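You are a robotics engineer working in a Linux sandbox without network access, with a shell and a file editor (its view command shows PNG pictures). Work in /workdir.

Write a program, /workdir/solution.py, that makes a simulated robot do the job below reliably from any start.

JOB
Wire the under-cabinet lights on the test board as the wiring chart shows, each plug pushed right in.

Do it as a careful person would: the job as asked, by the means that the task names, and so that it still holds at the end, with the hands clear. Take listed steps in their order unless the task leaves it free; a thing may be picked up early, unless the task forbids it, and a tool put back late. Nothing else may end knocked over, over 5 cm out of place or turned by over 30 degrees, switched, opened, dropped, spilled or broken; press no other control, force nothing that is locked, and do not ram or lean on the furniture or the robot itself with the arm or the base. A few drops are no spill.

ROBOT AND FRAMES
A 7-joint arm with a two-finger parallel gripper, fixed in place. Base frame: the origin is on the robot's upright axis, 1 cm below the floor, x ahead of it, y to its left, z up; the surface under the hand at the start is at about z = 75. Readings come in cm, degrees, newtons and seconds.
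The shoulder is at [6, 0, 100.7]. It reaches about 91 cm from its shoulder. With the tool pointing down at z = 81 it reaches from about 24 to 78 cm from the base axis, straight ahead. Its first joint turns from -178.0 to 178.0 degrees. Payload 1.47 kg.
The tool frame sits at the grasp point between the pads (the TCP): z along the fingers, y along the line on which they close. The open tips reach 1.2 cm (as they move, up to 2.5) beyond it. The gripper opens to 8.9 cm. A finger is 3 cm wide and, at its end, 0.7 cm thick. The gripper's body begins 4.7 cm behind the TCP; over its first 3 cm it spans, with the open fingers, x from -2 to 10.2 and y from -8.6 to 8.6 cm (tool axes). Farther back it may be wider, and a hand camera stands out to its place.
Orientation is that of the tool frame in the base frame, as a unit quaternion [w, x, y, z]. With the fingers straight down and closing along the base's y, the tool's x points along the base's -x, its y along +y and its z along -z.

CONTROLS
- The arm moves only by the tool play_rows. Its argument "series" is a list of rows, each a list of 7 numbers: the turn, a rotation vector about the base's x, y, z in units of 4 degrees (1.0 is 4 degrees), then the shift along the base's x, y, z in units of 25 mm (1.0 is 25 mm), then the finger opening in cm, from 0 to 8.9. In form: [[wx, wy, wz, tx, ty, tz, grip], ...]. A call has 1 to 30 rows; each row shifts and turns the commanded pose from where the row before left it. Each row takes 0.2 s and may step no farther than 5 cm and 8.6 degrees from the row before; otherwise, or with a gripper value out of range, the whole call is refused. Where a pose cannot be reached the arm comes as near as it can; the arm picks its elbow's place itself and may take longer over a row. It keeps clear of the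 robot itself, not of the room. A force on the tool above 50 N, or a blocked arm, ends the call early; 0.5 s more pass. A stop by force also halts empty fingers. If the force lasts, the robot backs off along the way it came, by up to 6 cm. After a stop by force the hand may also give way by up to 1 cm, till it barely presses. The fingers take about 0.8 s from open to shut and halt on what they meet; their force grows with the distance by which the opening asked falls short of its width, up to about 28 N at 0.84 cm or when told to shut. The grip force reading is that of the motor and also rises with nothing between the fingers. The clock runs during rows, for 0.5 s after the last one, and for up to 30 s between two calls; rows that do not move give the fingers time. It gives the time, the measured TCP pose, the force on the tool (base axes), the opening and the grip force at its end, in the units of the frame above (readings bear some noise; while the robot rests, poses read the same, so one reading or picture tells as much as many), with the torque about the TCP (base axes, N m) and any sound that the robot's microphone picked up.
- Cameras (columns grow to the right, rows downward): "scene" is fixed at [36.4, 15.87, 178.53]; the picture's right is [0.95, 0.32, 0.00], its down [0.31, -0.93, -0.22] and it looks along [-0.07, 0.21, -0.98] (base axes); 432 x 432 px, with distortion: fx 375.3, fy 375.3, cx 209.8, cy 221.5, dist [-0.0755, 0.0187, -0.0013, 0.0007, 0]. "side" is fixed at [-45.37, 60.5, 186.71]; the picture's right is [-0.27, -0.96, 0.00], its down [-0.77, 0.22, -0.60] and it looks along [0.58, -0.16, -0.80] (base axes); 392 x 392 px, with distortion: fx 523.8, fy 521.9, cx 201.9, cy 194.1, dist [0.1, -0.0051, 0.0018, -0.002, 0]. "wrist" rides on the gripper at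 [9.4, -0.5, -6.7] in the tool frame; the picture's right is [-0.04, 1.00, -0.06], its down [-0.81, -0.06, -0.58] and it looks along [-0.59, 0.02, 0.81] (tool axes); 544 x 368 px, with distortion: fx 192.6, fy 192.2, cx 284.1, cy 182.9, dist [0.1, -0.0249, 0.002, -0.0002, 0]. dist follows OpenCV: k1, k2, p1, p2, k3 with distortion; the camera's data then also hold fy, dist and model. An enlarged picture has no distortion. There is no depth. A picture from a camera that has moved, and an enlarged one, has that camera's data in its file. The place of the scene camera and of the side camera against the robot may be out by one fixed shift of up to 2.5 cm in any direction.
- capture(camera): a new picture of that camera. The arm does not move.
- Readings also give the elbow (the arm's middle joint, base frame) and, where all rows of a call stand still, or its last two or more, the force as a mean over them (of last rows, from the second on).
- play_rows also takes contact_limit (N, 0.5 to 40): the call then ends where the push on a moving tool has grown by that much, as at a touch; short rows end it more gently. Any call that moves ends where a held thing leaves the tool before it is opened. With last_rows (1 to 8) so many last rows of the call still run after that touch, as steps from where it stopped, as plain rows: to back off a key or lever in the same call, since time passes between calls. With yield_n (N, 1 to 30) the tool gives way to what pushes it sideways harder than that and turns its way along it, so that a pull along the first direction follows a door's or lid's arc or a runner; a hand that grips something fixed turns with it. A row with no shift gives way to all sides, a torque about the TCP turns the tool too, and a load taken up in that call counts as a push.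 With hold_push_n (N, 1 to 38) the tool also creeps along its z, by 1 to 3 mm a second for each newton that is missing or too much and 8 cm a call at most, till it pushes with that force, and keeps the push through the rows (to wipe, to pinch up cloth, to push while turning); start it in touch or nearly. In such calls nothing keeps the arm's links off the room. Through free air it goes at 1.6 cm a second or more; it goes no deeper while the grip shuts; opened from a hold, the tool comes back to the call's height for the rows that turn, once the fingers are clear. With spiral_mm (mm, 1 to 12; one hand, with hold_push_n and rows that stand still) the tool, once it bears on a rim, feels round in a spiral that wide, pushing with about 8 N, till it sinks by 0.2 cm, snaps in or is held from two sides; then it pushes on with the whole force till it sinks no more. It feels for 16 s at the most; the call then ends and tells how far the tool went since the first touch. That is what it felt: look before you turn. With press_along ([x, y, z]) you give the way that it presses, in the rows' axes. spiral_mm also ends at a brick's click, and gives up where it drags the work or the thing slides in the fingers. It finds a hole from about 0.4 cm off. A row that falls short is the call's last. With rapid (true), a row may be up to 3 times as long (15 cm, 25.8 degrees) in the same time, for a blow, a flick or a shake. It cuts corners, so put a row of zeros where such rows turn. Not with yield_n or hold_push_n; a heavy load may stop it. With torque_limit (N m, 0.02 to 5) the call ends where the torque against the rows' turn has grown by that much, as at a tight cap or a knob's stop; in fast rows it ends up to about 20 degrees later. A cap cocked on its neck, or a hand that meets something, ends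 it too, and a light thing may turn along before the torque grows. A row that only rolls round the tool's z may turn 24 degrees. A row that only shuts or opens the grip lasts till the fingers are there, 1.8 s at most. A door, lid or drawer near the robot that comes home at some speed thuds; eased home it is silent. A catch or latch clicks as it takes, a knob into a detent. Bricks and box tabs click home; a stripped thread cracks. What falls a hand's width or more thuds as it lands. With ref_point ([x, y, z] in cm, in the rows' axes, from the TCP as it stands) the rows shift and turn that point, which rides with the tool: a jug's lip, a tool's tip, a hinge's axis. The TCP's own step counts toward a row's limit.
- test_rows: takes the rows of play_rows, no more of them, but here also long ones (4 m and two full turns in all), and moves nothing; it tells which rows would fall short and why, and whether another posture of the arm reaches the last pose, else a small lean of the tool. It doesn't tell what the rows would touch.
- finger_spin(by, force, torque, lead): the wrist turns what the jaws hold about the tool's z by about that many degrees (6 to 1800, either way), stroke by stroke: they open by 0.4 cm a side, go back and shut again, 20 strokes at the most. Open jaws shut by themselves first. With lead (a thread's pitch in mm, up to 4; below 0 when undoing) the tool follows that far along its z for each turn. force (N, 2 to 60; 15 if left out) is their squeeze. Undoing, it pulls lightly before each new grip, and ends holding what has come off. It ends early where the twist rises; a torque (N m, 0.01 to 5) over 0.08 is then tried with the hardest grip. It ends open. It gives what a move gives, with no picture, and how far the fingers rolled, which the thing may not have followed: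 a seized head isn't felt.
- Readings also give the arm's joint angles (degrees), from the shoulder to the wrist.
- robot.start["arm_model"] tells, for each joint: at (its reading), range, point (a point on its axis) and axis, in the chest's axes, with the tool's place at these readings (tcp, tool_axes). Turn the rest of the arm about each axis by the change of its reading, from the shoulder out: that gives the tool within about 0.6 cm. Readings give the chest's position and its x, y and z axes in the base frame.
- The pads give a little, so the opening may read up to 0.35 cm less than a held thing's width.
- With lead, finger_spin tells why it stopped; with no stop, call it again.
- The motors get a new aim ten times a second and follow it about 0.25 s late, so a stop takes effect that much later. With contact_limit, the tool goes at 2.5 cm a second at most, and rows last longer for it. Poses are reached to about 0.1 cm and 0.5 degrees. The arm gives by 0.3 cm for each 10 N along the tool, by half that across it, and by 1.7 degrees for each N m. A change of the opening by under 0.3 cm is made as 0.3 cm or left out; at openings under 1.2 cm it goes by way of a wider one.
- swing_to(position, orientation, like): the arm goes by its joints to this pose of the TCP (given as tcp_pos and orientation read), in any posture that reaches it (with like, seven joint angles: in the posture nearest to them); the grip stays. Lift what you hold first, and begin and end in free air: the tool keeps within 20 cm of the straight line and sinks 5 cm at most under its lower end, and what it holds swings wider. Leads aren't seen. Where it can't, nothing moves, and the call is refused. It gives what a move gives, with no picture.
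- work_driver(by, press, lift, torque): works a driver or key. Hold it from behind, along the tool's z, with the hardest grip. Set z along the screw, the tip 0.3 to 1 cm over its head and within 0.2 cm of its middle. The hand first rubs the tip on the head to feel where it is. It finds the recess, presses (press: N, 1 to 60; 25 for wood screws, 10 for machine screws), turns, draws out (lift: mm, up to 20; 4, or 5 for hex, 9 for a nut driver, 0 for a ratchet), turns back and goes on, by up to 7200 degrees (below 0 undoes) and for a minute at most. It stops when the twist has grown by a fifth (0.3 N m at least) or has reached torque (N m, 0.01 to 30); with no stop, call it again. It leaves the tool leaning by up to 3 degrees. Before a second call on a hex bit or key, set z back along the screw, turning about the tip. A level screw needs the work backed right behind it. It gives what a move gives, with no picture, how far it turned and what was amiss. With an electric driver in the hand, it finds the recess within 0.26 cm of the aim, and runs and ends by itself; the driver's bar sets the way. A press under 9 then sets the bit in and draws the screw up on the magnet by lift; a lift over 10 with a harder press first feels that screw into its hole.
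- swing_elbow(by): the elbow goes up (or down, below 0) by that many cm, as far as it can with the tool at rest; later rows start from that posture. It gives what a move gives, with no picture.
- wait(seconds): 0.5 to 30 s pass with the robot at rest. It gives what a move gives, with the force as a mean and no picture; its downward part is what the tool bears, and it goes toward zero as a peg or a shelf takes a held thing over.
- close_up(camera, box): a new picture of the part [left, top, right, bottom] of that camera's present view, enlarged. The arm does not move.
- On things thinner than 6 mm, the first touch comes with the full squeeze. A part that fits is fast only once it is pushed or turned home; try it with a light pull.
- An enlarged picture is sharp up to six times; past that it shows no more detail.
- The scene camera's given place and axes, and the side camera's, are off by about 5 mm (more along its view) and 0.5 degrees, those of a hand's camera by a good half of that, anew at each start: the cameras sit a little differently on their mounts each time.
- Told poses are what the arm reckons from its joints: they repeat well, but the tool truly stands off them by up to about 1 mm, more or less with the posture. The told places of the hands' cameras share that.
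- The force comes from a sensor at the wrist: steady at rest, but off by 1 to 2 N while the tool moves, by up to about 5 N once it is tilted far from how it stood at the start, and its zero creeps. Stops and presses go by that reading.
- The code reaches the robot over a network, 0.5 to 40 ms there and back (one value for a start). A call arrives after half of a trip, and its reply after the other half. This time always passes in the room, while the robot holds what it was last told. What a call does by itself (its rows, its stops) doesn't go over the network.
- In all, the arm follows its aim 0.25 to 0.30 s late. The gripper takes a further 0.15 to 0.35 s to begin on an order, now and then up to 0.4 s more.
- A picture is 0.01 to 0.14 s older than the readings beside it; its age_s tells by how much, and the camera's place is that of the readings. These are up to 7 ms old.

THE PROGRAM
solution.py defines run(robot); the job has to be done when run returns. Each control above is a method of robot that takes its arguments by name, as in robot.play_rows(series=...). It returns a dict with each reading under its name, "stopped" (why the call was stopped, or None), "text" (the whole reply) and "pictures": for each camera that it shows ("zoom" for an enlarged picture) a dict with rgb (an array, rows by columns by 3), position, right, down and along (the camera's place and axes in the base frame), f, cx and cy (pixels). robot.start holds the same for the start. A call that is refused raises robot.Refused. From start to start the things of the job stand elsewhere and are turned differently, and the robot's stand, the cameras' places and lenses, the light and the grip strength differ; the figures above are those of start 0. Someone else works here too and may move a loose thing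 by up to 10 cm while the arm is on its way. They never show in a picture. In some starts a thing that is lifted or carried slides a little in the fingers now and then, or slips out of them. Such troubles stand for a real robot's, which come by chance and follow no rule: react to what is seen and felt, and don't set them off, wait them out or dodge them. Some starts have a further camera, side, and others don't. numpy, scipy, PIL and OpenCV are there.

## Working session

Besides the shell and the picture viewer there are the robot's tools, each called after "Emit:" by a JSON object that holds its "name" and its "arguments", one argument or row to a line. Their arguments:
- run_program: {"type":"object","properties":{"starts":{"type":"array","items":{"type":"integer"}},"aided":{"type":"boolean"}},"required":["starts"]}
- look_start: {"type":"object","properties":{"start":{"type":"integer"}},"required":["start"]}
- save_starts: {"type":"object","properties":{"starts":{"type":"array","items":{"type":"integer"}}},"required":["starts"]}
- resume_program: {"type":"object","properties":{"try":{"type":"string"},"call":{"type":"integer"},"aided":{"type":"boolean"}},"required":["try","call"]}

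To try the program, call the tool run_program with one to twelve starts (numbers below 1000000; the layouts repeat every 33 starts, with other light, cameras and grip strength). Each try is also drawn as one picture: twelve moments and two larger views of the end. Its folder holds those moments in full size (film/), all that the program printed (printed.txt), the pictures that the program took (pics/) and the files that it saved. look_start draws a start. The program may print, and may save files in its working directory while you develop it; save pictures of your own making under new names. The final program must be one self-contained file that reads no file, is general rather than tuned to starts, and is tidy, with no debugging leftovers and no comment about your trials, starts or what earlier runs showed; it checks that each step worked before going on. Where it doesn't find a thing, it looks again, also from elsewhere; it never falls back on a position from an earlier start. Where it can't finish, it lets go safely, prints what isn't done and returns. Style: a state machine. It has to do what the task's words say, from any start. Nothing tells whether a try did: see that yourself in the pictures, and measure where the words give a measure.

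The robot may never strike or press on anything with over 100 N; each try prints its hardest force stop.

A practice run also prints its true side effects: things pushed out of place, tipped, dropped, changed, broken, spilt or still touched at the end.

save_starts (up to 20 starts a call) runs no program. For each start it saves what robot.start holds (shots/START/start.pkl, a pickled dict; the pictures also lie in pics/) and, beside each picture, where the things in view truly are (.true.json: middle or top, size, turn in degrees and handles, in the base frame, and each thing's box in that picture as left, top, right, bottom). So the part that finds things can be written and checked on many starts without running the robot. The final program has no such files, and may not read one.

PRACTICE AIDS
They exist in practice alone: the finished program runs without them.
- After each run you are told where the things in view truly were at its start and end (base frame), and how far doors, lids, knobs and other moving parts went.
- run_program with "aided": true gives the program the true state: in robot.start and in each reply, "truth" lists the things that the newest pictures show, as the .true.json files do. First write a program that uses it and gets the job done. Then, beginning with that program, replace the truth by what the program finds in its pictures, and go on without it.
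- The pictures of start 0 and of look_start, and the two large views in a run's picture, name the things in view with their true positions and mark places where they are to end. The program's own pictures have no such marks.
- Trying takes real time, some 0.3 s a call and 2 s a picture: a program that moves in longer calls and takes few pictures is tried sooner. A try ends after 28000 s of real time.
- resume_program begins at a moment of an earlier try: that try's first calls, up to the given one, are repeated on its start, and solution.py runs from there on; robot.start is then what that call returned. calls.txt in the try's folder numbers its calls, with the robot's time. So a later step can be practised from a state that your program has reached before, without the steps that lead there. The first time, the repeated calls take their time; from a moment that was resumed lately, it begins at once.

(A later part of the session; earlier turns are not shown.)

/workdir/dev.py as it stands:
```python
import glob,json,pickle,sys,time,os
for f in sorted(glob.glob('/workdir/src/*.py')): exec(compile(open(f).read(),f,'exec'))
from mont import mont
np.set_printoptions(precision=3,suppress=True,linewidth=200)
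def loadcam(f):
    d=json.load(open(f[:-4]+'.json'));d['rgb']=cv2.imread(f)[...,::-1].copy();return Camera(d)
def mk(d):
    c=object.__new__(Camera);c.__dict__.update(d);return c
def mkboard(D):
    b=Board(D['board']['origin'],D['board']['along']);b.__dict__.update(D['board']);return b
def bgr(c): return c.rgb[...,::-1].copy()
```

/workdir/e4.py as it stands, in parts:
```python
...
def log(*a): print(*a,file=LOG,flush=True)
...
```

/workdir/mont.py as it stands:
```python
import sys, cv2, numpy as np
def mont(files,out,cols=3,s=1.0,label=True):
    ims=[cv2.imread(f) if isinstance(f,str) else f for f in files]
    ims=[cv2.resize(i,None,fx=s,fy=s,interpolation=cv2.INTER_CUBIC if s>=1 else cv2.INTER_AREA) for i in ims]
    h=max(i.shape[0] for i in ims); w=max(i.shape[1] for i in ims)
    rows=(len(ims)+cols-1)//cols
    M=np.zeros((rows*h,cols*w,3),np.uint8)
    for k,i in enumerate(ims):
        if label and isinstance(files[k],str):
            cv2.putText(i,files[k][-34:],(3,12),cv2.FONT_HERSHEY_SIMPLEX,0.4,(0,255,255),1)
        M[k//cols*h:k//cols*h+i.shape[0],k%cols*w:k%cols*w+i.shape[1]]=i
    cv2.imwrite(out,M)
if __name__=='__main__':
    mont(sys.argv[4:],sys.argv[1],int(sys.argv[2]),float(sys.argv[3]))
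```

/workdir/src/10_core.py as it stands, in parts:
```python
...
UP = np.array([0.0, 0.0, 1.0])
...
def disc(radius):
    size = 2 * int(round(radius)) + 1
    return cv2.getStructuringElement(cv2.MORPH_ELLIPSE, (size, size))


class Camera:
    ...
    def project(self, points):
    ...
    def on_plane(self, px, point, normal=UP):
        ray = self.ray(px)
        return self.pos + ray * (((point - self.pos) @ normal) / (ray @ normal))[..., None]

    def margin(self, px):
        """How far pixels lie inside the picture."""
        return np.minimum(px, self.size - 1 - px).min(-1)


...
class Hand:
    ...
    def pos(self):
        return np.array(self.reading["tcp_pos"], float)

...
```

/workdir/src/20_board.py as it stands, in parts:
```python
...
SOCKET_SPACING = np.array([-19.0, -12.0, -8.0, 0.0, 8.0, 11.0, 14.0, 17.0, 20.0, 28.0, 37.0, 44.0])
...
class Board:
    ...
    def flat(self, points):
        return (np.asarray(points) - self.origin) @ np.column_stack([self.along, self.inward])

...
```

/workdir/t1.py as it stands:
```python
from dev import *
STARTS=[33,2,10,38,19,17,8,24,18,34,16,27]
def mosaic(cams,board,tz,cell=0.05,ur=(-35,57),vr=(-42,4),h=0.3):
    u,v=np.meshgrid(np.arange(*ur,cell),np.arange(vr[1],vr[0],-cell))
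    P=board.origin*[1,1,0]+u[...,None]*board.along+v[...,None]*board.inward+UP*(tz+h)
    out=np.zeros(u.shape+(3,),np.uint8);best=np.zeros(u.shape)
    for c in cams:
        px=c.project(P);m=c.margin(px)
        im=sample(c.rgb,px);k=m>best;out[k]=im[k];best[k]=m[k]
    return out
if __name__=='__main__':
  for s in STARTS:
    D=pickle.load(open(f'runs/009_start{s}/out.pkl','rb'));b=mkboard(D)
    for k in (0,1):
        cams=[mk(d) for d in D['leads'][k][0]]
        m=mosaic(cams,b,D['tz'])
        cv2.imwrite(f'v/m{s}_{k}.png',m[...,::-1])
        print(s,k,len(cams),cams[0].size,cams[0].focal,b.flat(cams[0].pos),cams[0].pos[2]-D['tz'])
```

View /workdir/v/a.png

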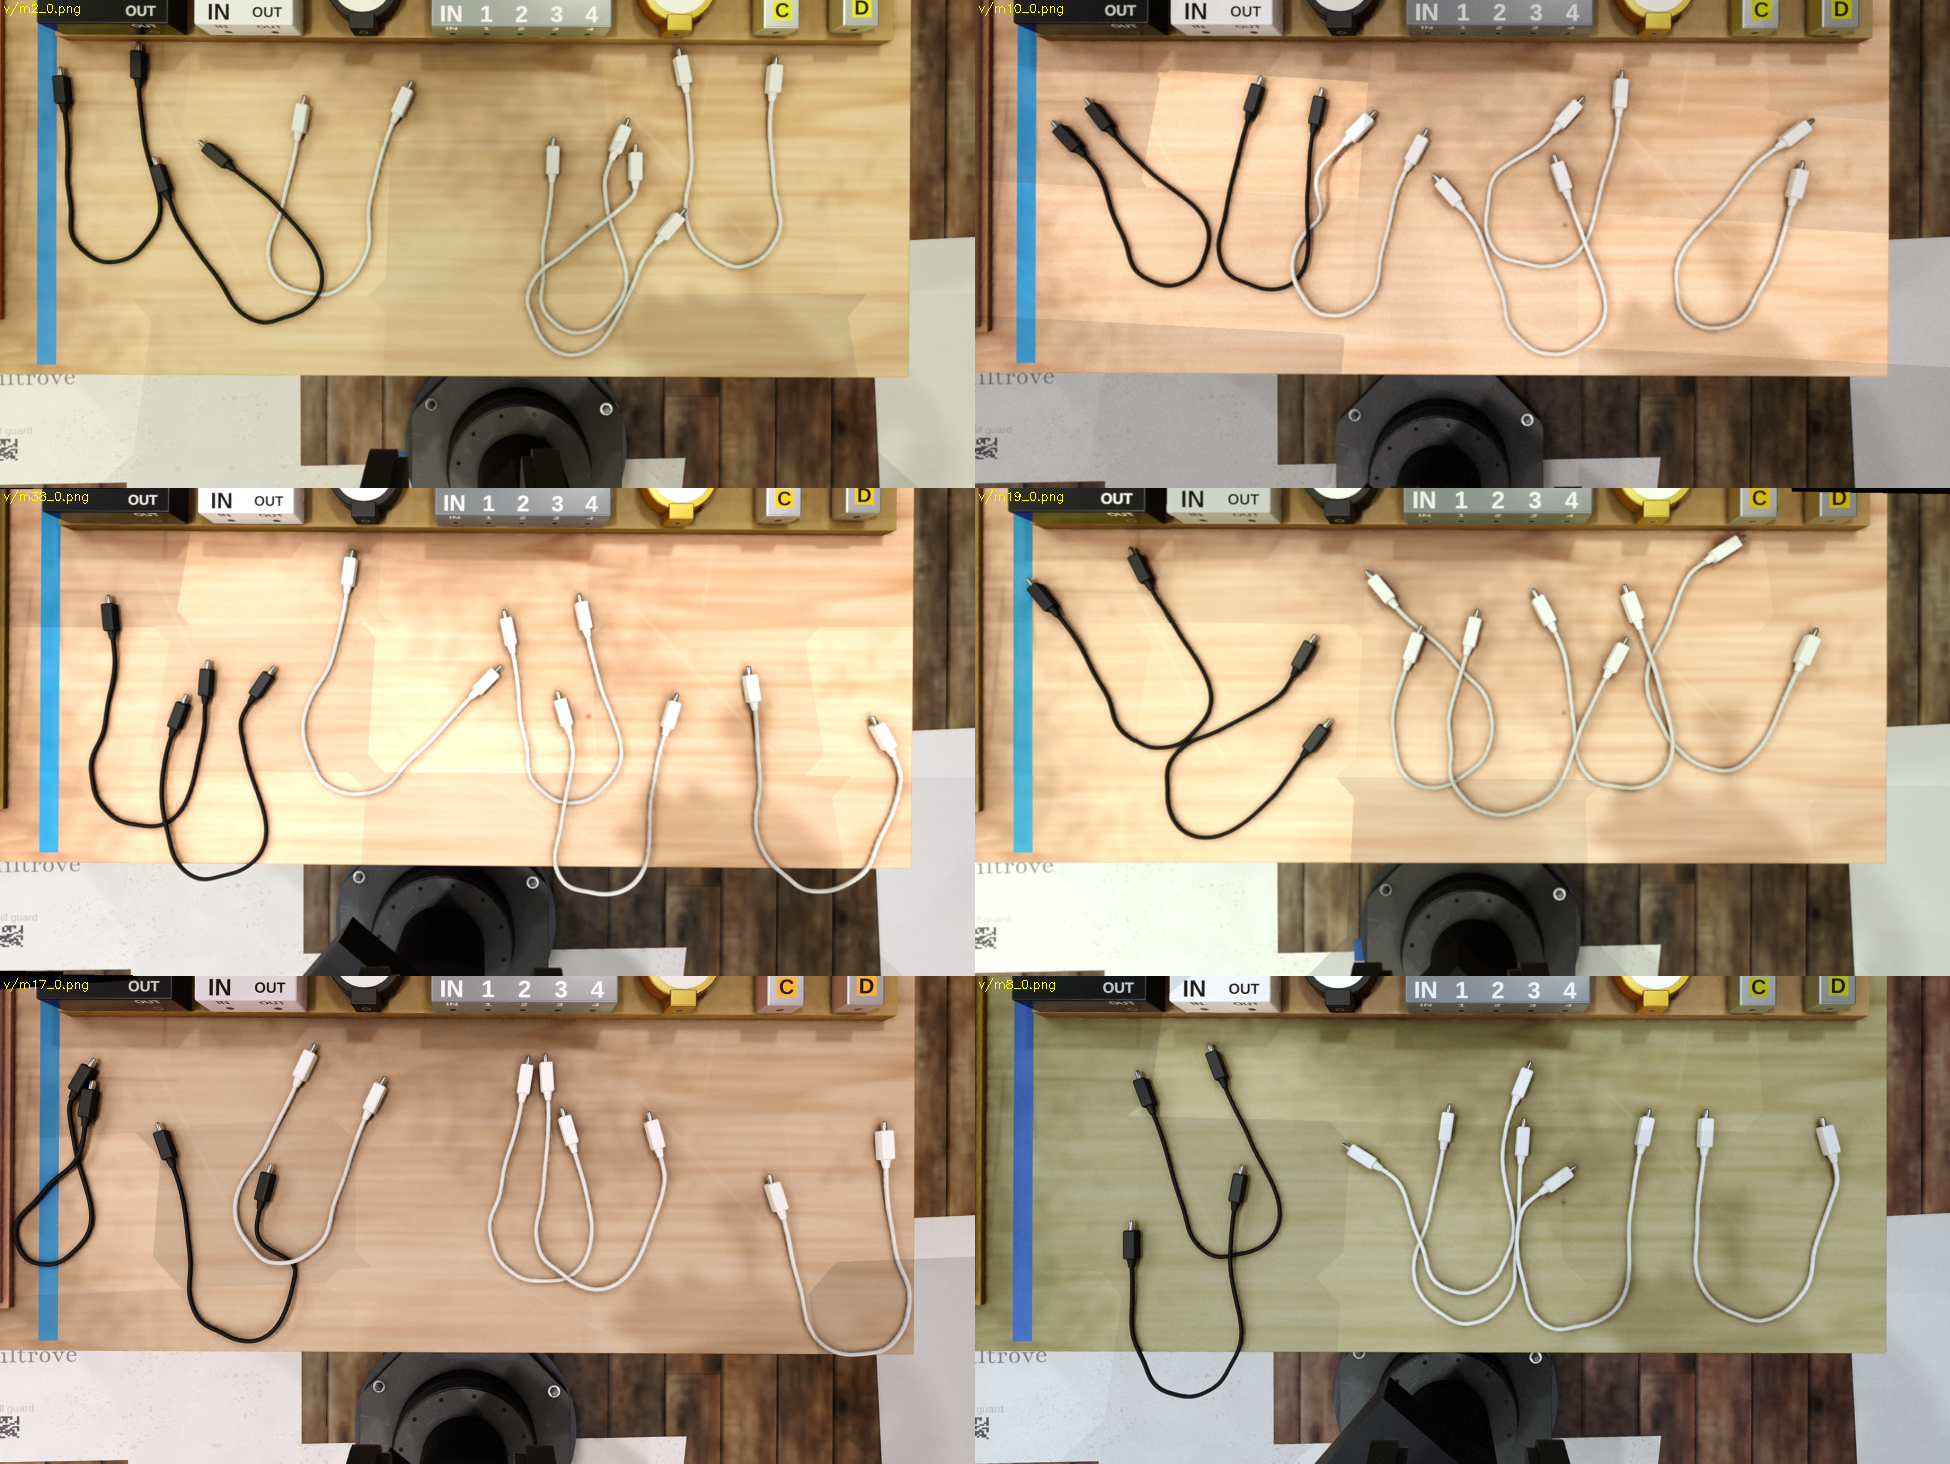

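View /workdir/v/b.png

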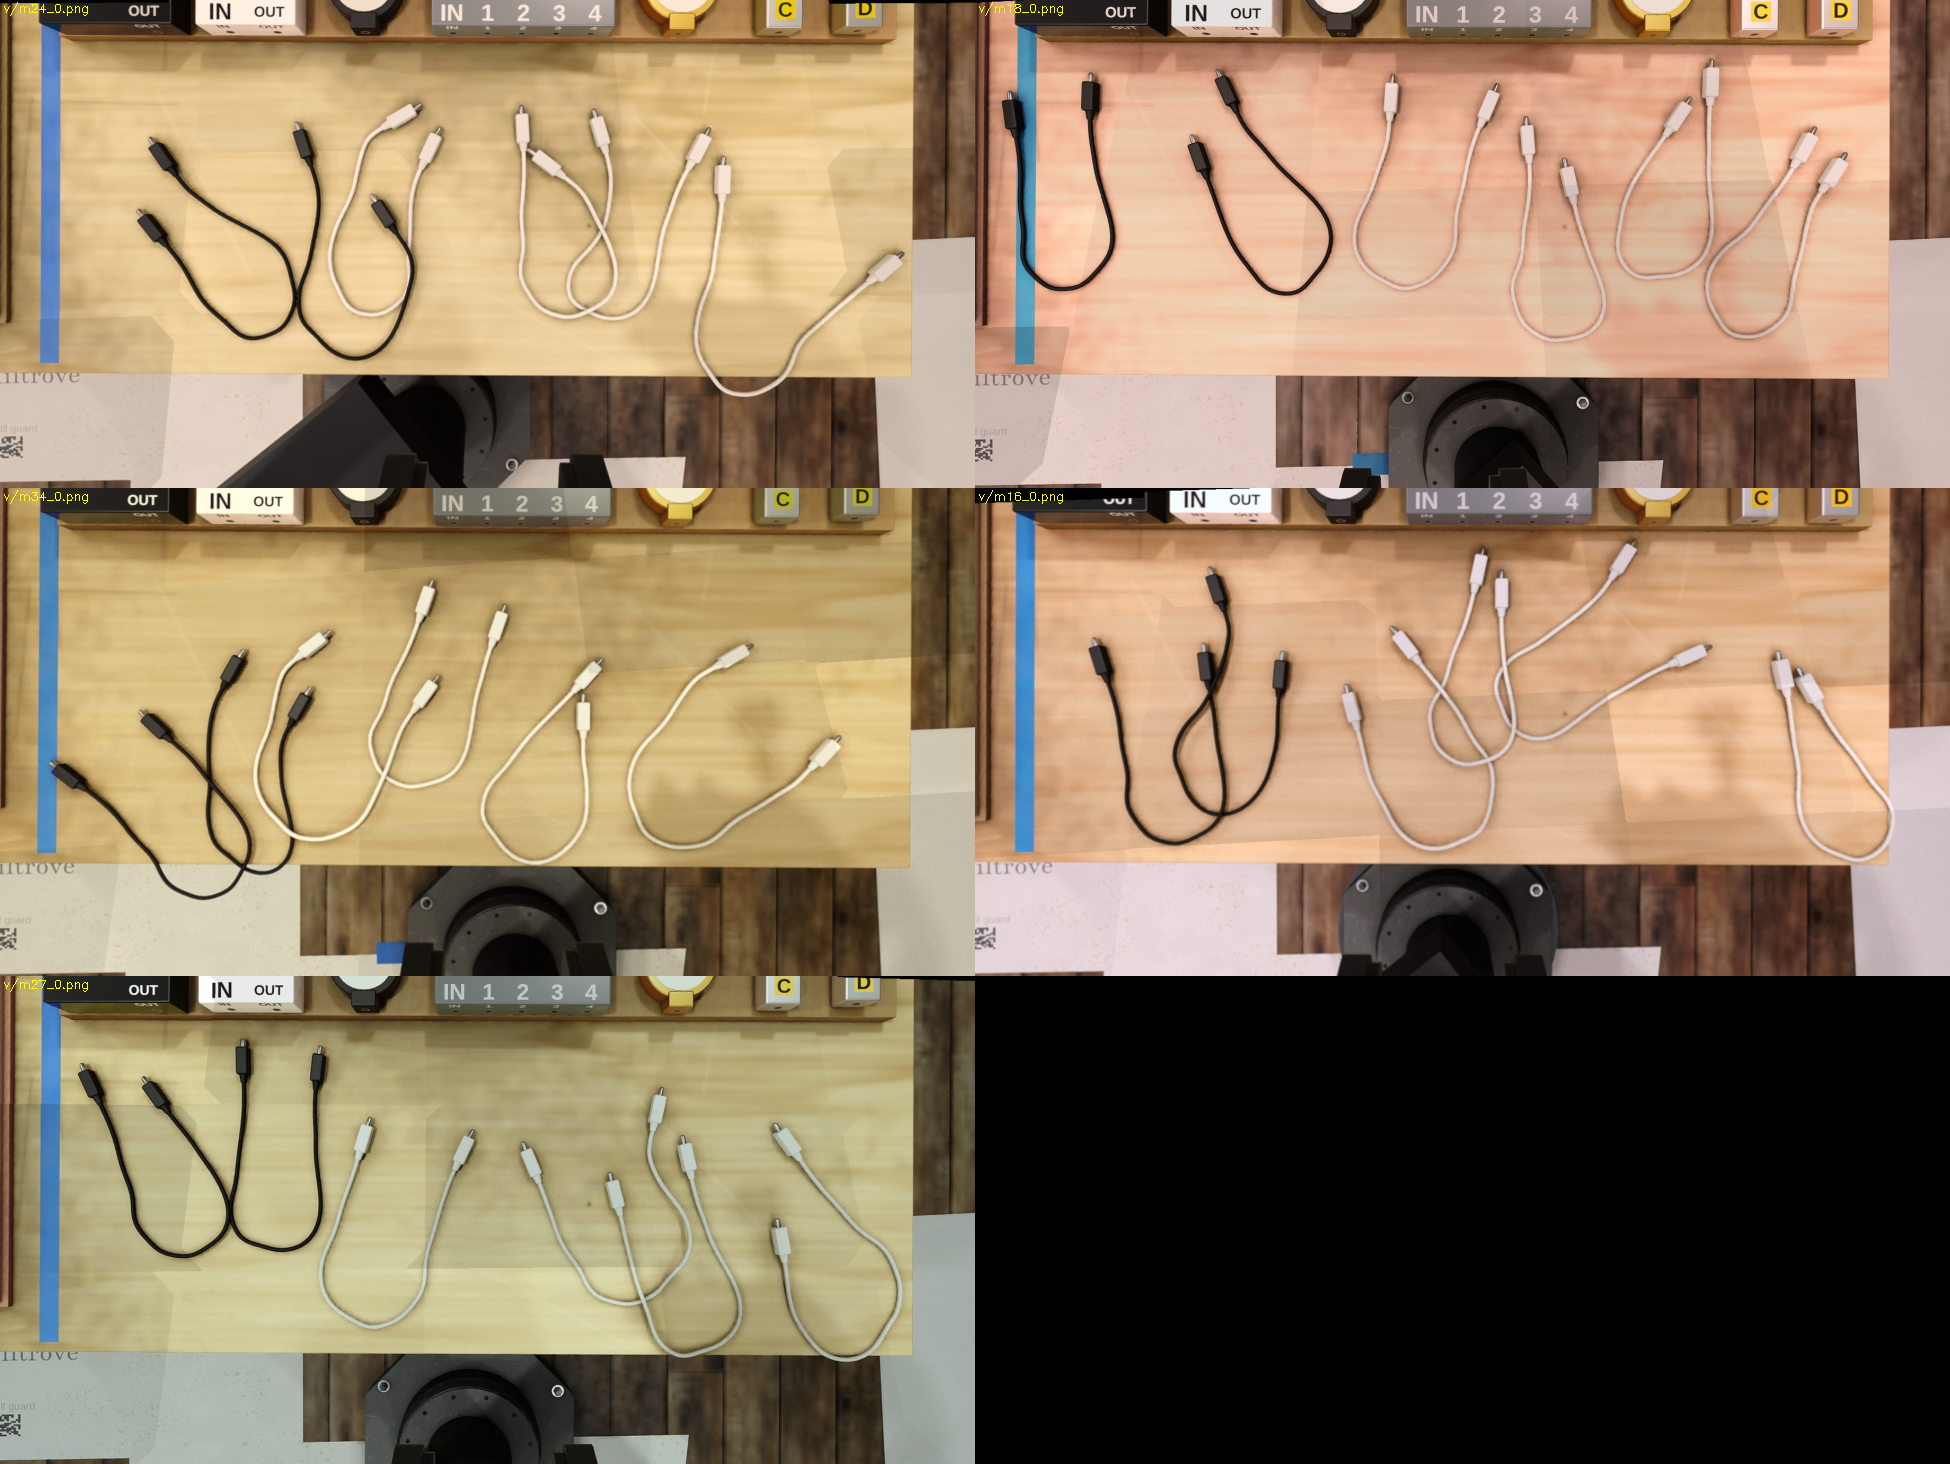

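```bash
cd /workdir && cat > t2.py <<'E'
from dev import *
ims=[]
for s,k in ((33,0),(17,2),(38,0),(16,0)):
    D=pickle.load(open(f'runs/009_start{s}/out.pkl','rb'))
    t,cs=D['plugs'][k];print(t)
    ims+=[bgr(mk(c[0])) for c in cs]
mont(ims,'v/a.png',3,1)
E
python3 t2.py; ls runs/008_start0/pics | tail -50 | tr '\n' ' '
```

```text
{'name': 'white lead plug', 'centre': [45.2, 40.9, 75.7], 'size': [1.1, 1.1, 4.2], 'yaw': -117.0, 'tilt': 84, 'foot_top_z': [74.9, 76.5]}
{'name': 'black lead plug', 'centre': [30.6, 47.0, 73.9], 'size': [1.2, 1.2, 4.4], 'yaw': -66.0, 'tilt': 90, 'foot_top_z': [73.2, 74.6]}
{'name': 'white lead plug', 'centre': [46.5, 19.5, 74.2], 'size': [1.1, 1.1, 4.2], 'yaw': -34.0, 'tilt': 88, 'foot_top_z': [73.6, 74.8]}
{'name': 'white lead plug', 'centre': [31.6, 46.3, 74.5], 'size': [1.2, 1.2, 4.4], 'yaw': 0.0, 'tilt': 88, 'foot_top_z': [73.8, 75.2]}
063_zoom.json 063_zoom.png 073_zoom.json 073_zoom.png 079_zoom.json 079_zoom.png 080_wrist.json 080_wrist.png 083_zoom.json 083_zoom.png 090_zoom.json 090_zoom.png 093_zoom.json 093_zoom.png 097_zoom.json 097_zoom.png 107_zoom.json 107_zoom.png 113_zoom.json 113_zoom.png 114_wrist.json 114_wrist.png 117_zoom.json 117_zoom.png 124_zoom.json 124_zoom.png 127_zoom.json 127_zoom.png 131_zoom.json 131_zoom.png 134_zoom.json 134_zoom.png 139_zoom.json 139_zoom.png 140_wrist.json 140_wrist.png 142_zoom.json 142_zoom.png 149_zoom.json 149_zoom.png 153_zoom.json 153_zoom.png 156_zoom.json 156_zoom.png 164_zoom.json 164_zoom.png 169_zoom.json 169_zoom.png 170_wrist.json 170_wrist.png 
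```

View /workdir/v/a.png

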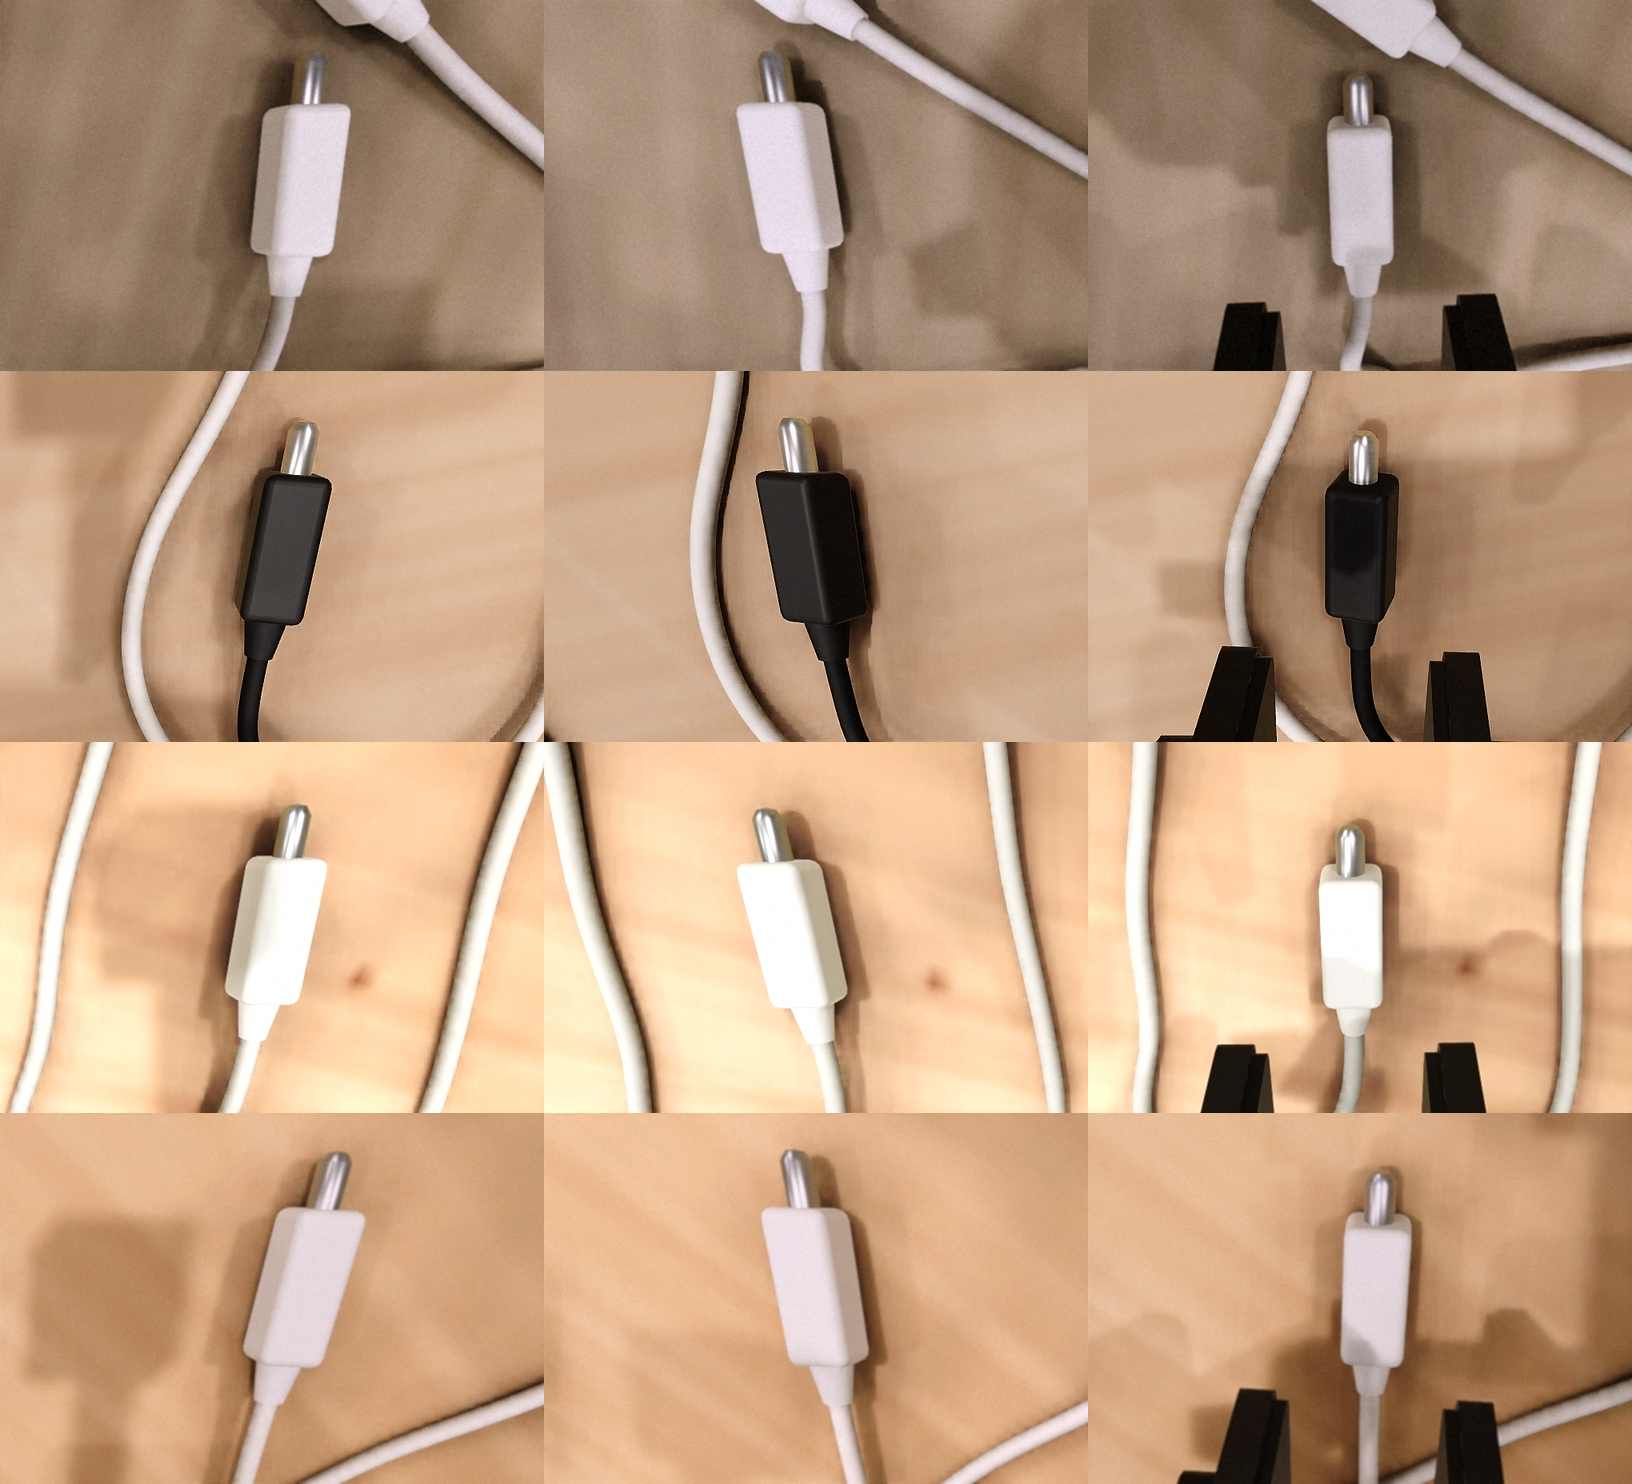

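```bash
cd /workdir && P=runs/008_start0/pics && python3 mont.py v/a.png 4 0.8 $P/090_zoom.png $P/093_zoom.png $P/097_zoom.png $P/107_zoom.png $P/113_zoom.png $P/124_zoom.png $P/127_zoom.png $P/139_zoom.png $P/149_zoom.png $P/153_zoom.png $P/164_zoom.png $P/169_zoom.png
```

```text
(no output)
```

View /workdir/v/a.png

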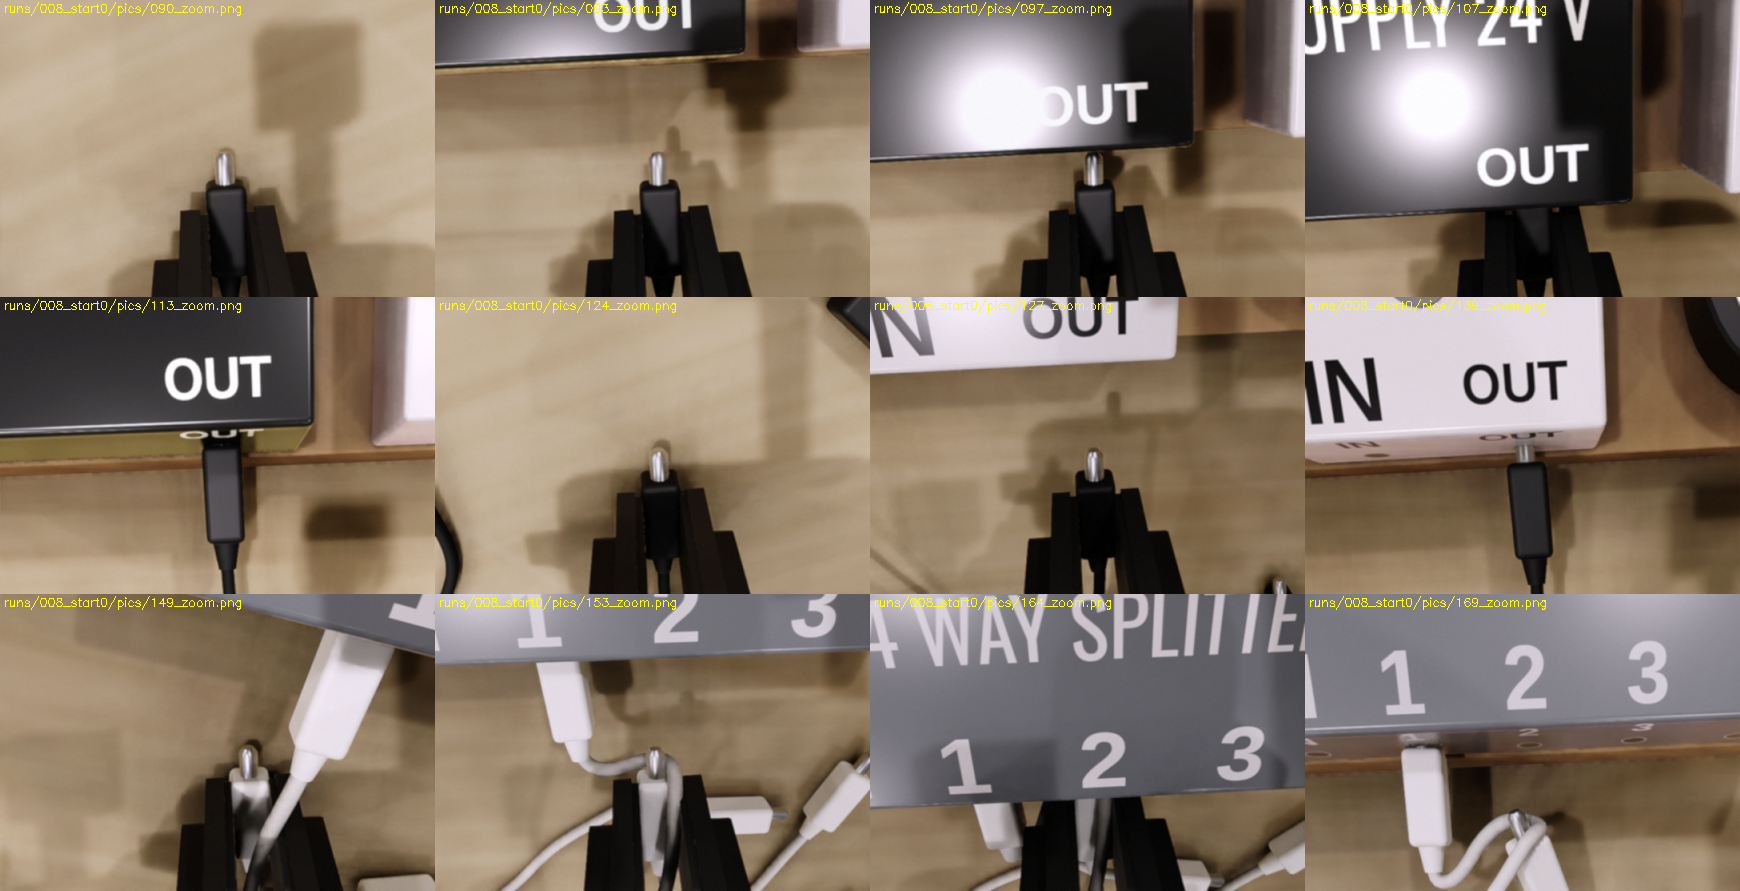

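```bash
cd /workdir && cat > t3.py <<'E'
from dev import *
from t1 import STARTS
ims=[]
for s in [33,38,18,8,2,19]:
    m=cv2.imread(f'v/m{s}_0.png')[...,::-1].astype(np.float32)
    L=np.log(cv2.GaussianBlur(m,(0,0),1.0)+10)
    c=L[...,2]-(L[...,0]+L[...,1])/2
    ims.append(cv2.applyColorMap(np.clip((c+0.7)*300,0,255).astype(np.uint8),cv2.COLORMAP_TURBO))
mont(ims,'v/a.png',2,0.5)
E
python3 t3.py
```

```text
(no output)
```

View /workdir/v/a.png

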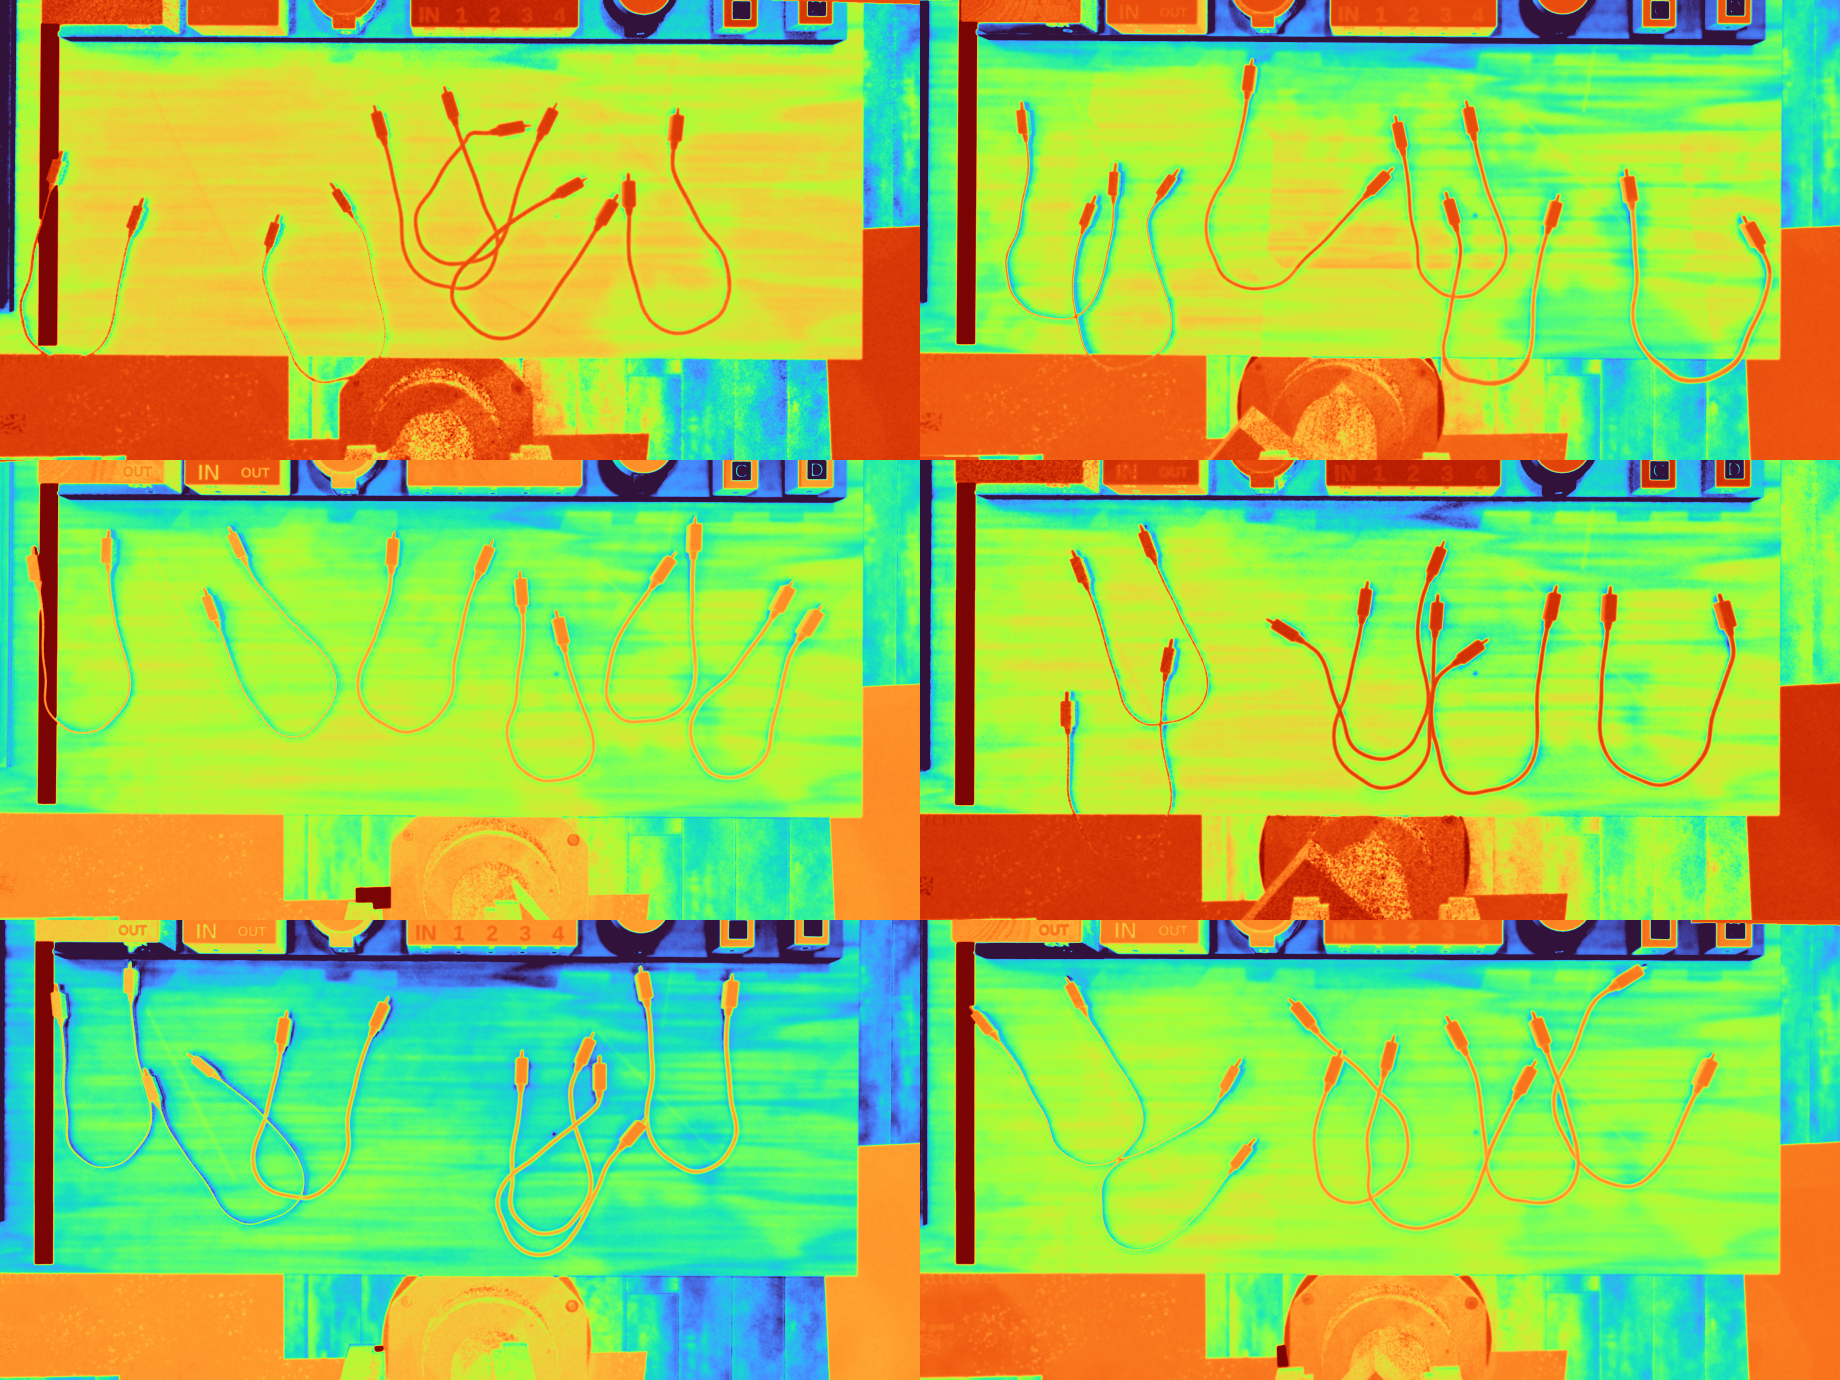

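```bash
cd /workdir && cat > src/30_view.py <<'E'
# ---------------------------------------------------------------------------------------------- the table from above

CELL = 0.05
COLOURS = ("black", "white")
AREA = np.array([[-40.0, -42.0], [57.0, 3.0]])


def ramp(x, zero, one):
    return np.clip((x - zero) / (one - zero), 0, 1).astype(np.float32)


def tint_and_light(rgb, blur):
    """How blue and how bright each pixel is: wood is yellow, while the leads have no colour."""
    image = cv2.GaussianBlur(rgb.astype(np.float32), (0, 0), blur)
    red, green, blue = cv2.split(image)
    return np.log((blue + 10) / np.sqrt((red + 10) * (green + 10))), np.maximum(np.maximum(red, green), blue) + 4


def lead_masks(tint, light, ground_tint, ground_light, neutral):
    """For each colour of lead, how surely each pixel belongs to one."""
    plain = ramp((tint - ground_tint) / np.maximum(neutral - ground_tint, 0.08), 0.25, 0.75)
    plain *= cv2.erode(ramp(tint - neutral, 0.3, 0.2), disc(2))
    shade = light / ground_light
    return {"black": np.maximum(ramp(shade, 0.48, 0.28), plain * ramp(shade, 0.6, 0.5)),
            "white": np.maximum(plain * ramp(shade, 0.5, 0.65), ramp(shade, 1.8, 2.4) * (abs(tint - neutral) < 0.2))}


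def broad_median(image, low, high):
    small = cv2.resize(ramp(image, low, high) * 255, None, fx=0.25, fy=0.25, interpolation=cv2.INTER_AREA)
    small = cv2.medianBlur(np.round(small).astype(np.uint8), 37).astype(np.float32)
    return cv2.resize(small, image.shape[1::-1]) * ((high - low) / 255) + low


class TopView(Camera):
    """Pictures from one place, joined into a single one that looks straight down on the table."""

    def __init__(self, cameras, board, table_z):
        self.level = np.array([0, 0, table_z + 0.2])
        self.pos, self.dist = cameras[0].pos, np.zeros(5)
        self.axes = np.array([board.along, -board.inward, -UP])
        self.size = (np.ptp(AREA, axis=0) / CELL).astype(int)
        self.focal = np.full(2, (self.pos[2] - self.level[2]) / CELL)
        self.centre = (board.flat(self.pos) - [AREA[0, 0], AREA[1, 1]]) * [1, -1] / CELL
        self.rgb, depth = np.zeros((*self.size[::-1], 3), np.uint8), np.zeros(self.size[::-1], np.float32)
        for camera in cameras:
            corners = camera.size * np.array([[0.3, 0.3], [0.7, 0.3], [0.7, 0.7], [0.3, 0.7]])
            warp = cv2.getPerspectiveTransform(np.float32(corners), np.float32(self.project(camera.on_plane(corners, self.level))))
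            inside = np.float32(camera.margin(np.dstack(np.meshgrid(*map(np.arange, camera.size)))))
            inside = cv2.warpPerspective(inside, warp, self.size)
            cv2.copyTo(cv2.warpPerspective(camera.rgb, warp, self.size), np.uint8(inside > depth), self.rgb)
            depth = np.maximum(depth, inside)
        tint, self.light = tint_and_light(self.rgb, 0.8)
        ground_tint, ground_light = broad_median(tint, -1.0, 0.3), broad_median(self.light, 4, 259)
        u, v = np.meshgrid(AREA[0, 0] + np.arange(self.size[0]) * CELL, AREA[1, 1] - np.arange(self.size[1]) * CELL)
        middle = (abs(u - 12) < 34) & (abs(v + 15) < 13) & (depth > 0)
        wood_tint, wood_light = np.median(tint[middle]), np.median(self.light[middle])
        self.neutral = np.percentile(tint[middle & (self.light > 0.7 * ground_light)], 99.2)
        self.wood_tint = wood_tint
        self.masks = lead_masks(tint, self.light, np.maximum(ground_tint, wood_tint - 0.1), ground_light, self.neutral)
        faces = self.project(board.sockets)
        self.open = np.arange(self.size[1])[:, None] > np.interp(np.arange(self.size[0]), *faces.T) + 0.5 / CELL
        self.open |= (u < SOCKET_SPACING[0] - 12) | (u > SOCKET_SPACING[-1] + 5)
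        self.blind = {"black": (ground_light < 0.5 * wood_light) & self.open,
                      "white": ((ground_tint > (self.neutral + wood_tint) / 2) & (ground_light > 0.4 * wood_light)
                                | (tint > self.neutral + 0.2) | (depth == 0)) & self.open}
        for mask in self.masks.values():
            mask *= self.open & (depth > 0)


E
cat > t4.py <<'E'
from dev import *
from t1 import STARTS
def view(s,k=0):
    D=pickle.load(open(f'runs/009_start{s}/out.pkl','rb'));b=mkboard(D)
    return D,b,TopView([mk(d) for d in D['leads'][k][0]],b,D['tz'])
def maskim(T):
    return np.uint8(np.dstack([T.masks['white']*255,T.masks['white']*200+T.blind['white']*55,T.masks['black']*200+T.blind['black']*55]))
if __name__=='__main__':
  ims=[]
  for s in [33,38,18,34,2,17]:
    t=time.time();D,b,T=view(s);print(s,T.neutral,T.wood_tint,time.time()-t)
    ims.append(maskim(T))
  mont(ims,'v/a.png',2,0.5)
E
python3 t4.py
```

```text
33 0.025012413 -0.18176685 0.7377424240112305
38 -0.0024932423 -0.25380722 0.6070401668548584
18 -0.07547347 -0.27037045 0.7025613784790039
34 -0.11883421 -0.43321106 0.7421894073486328
2 -0.075047694 -0.3692467 0.542137861251831
17 -0.014213941 -0.26820302 0.581517219543457
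```

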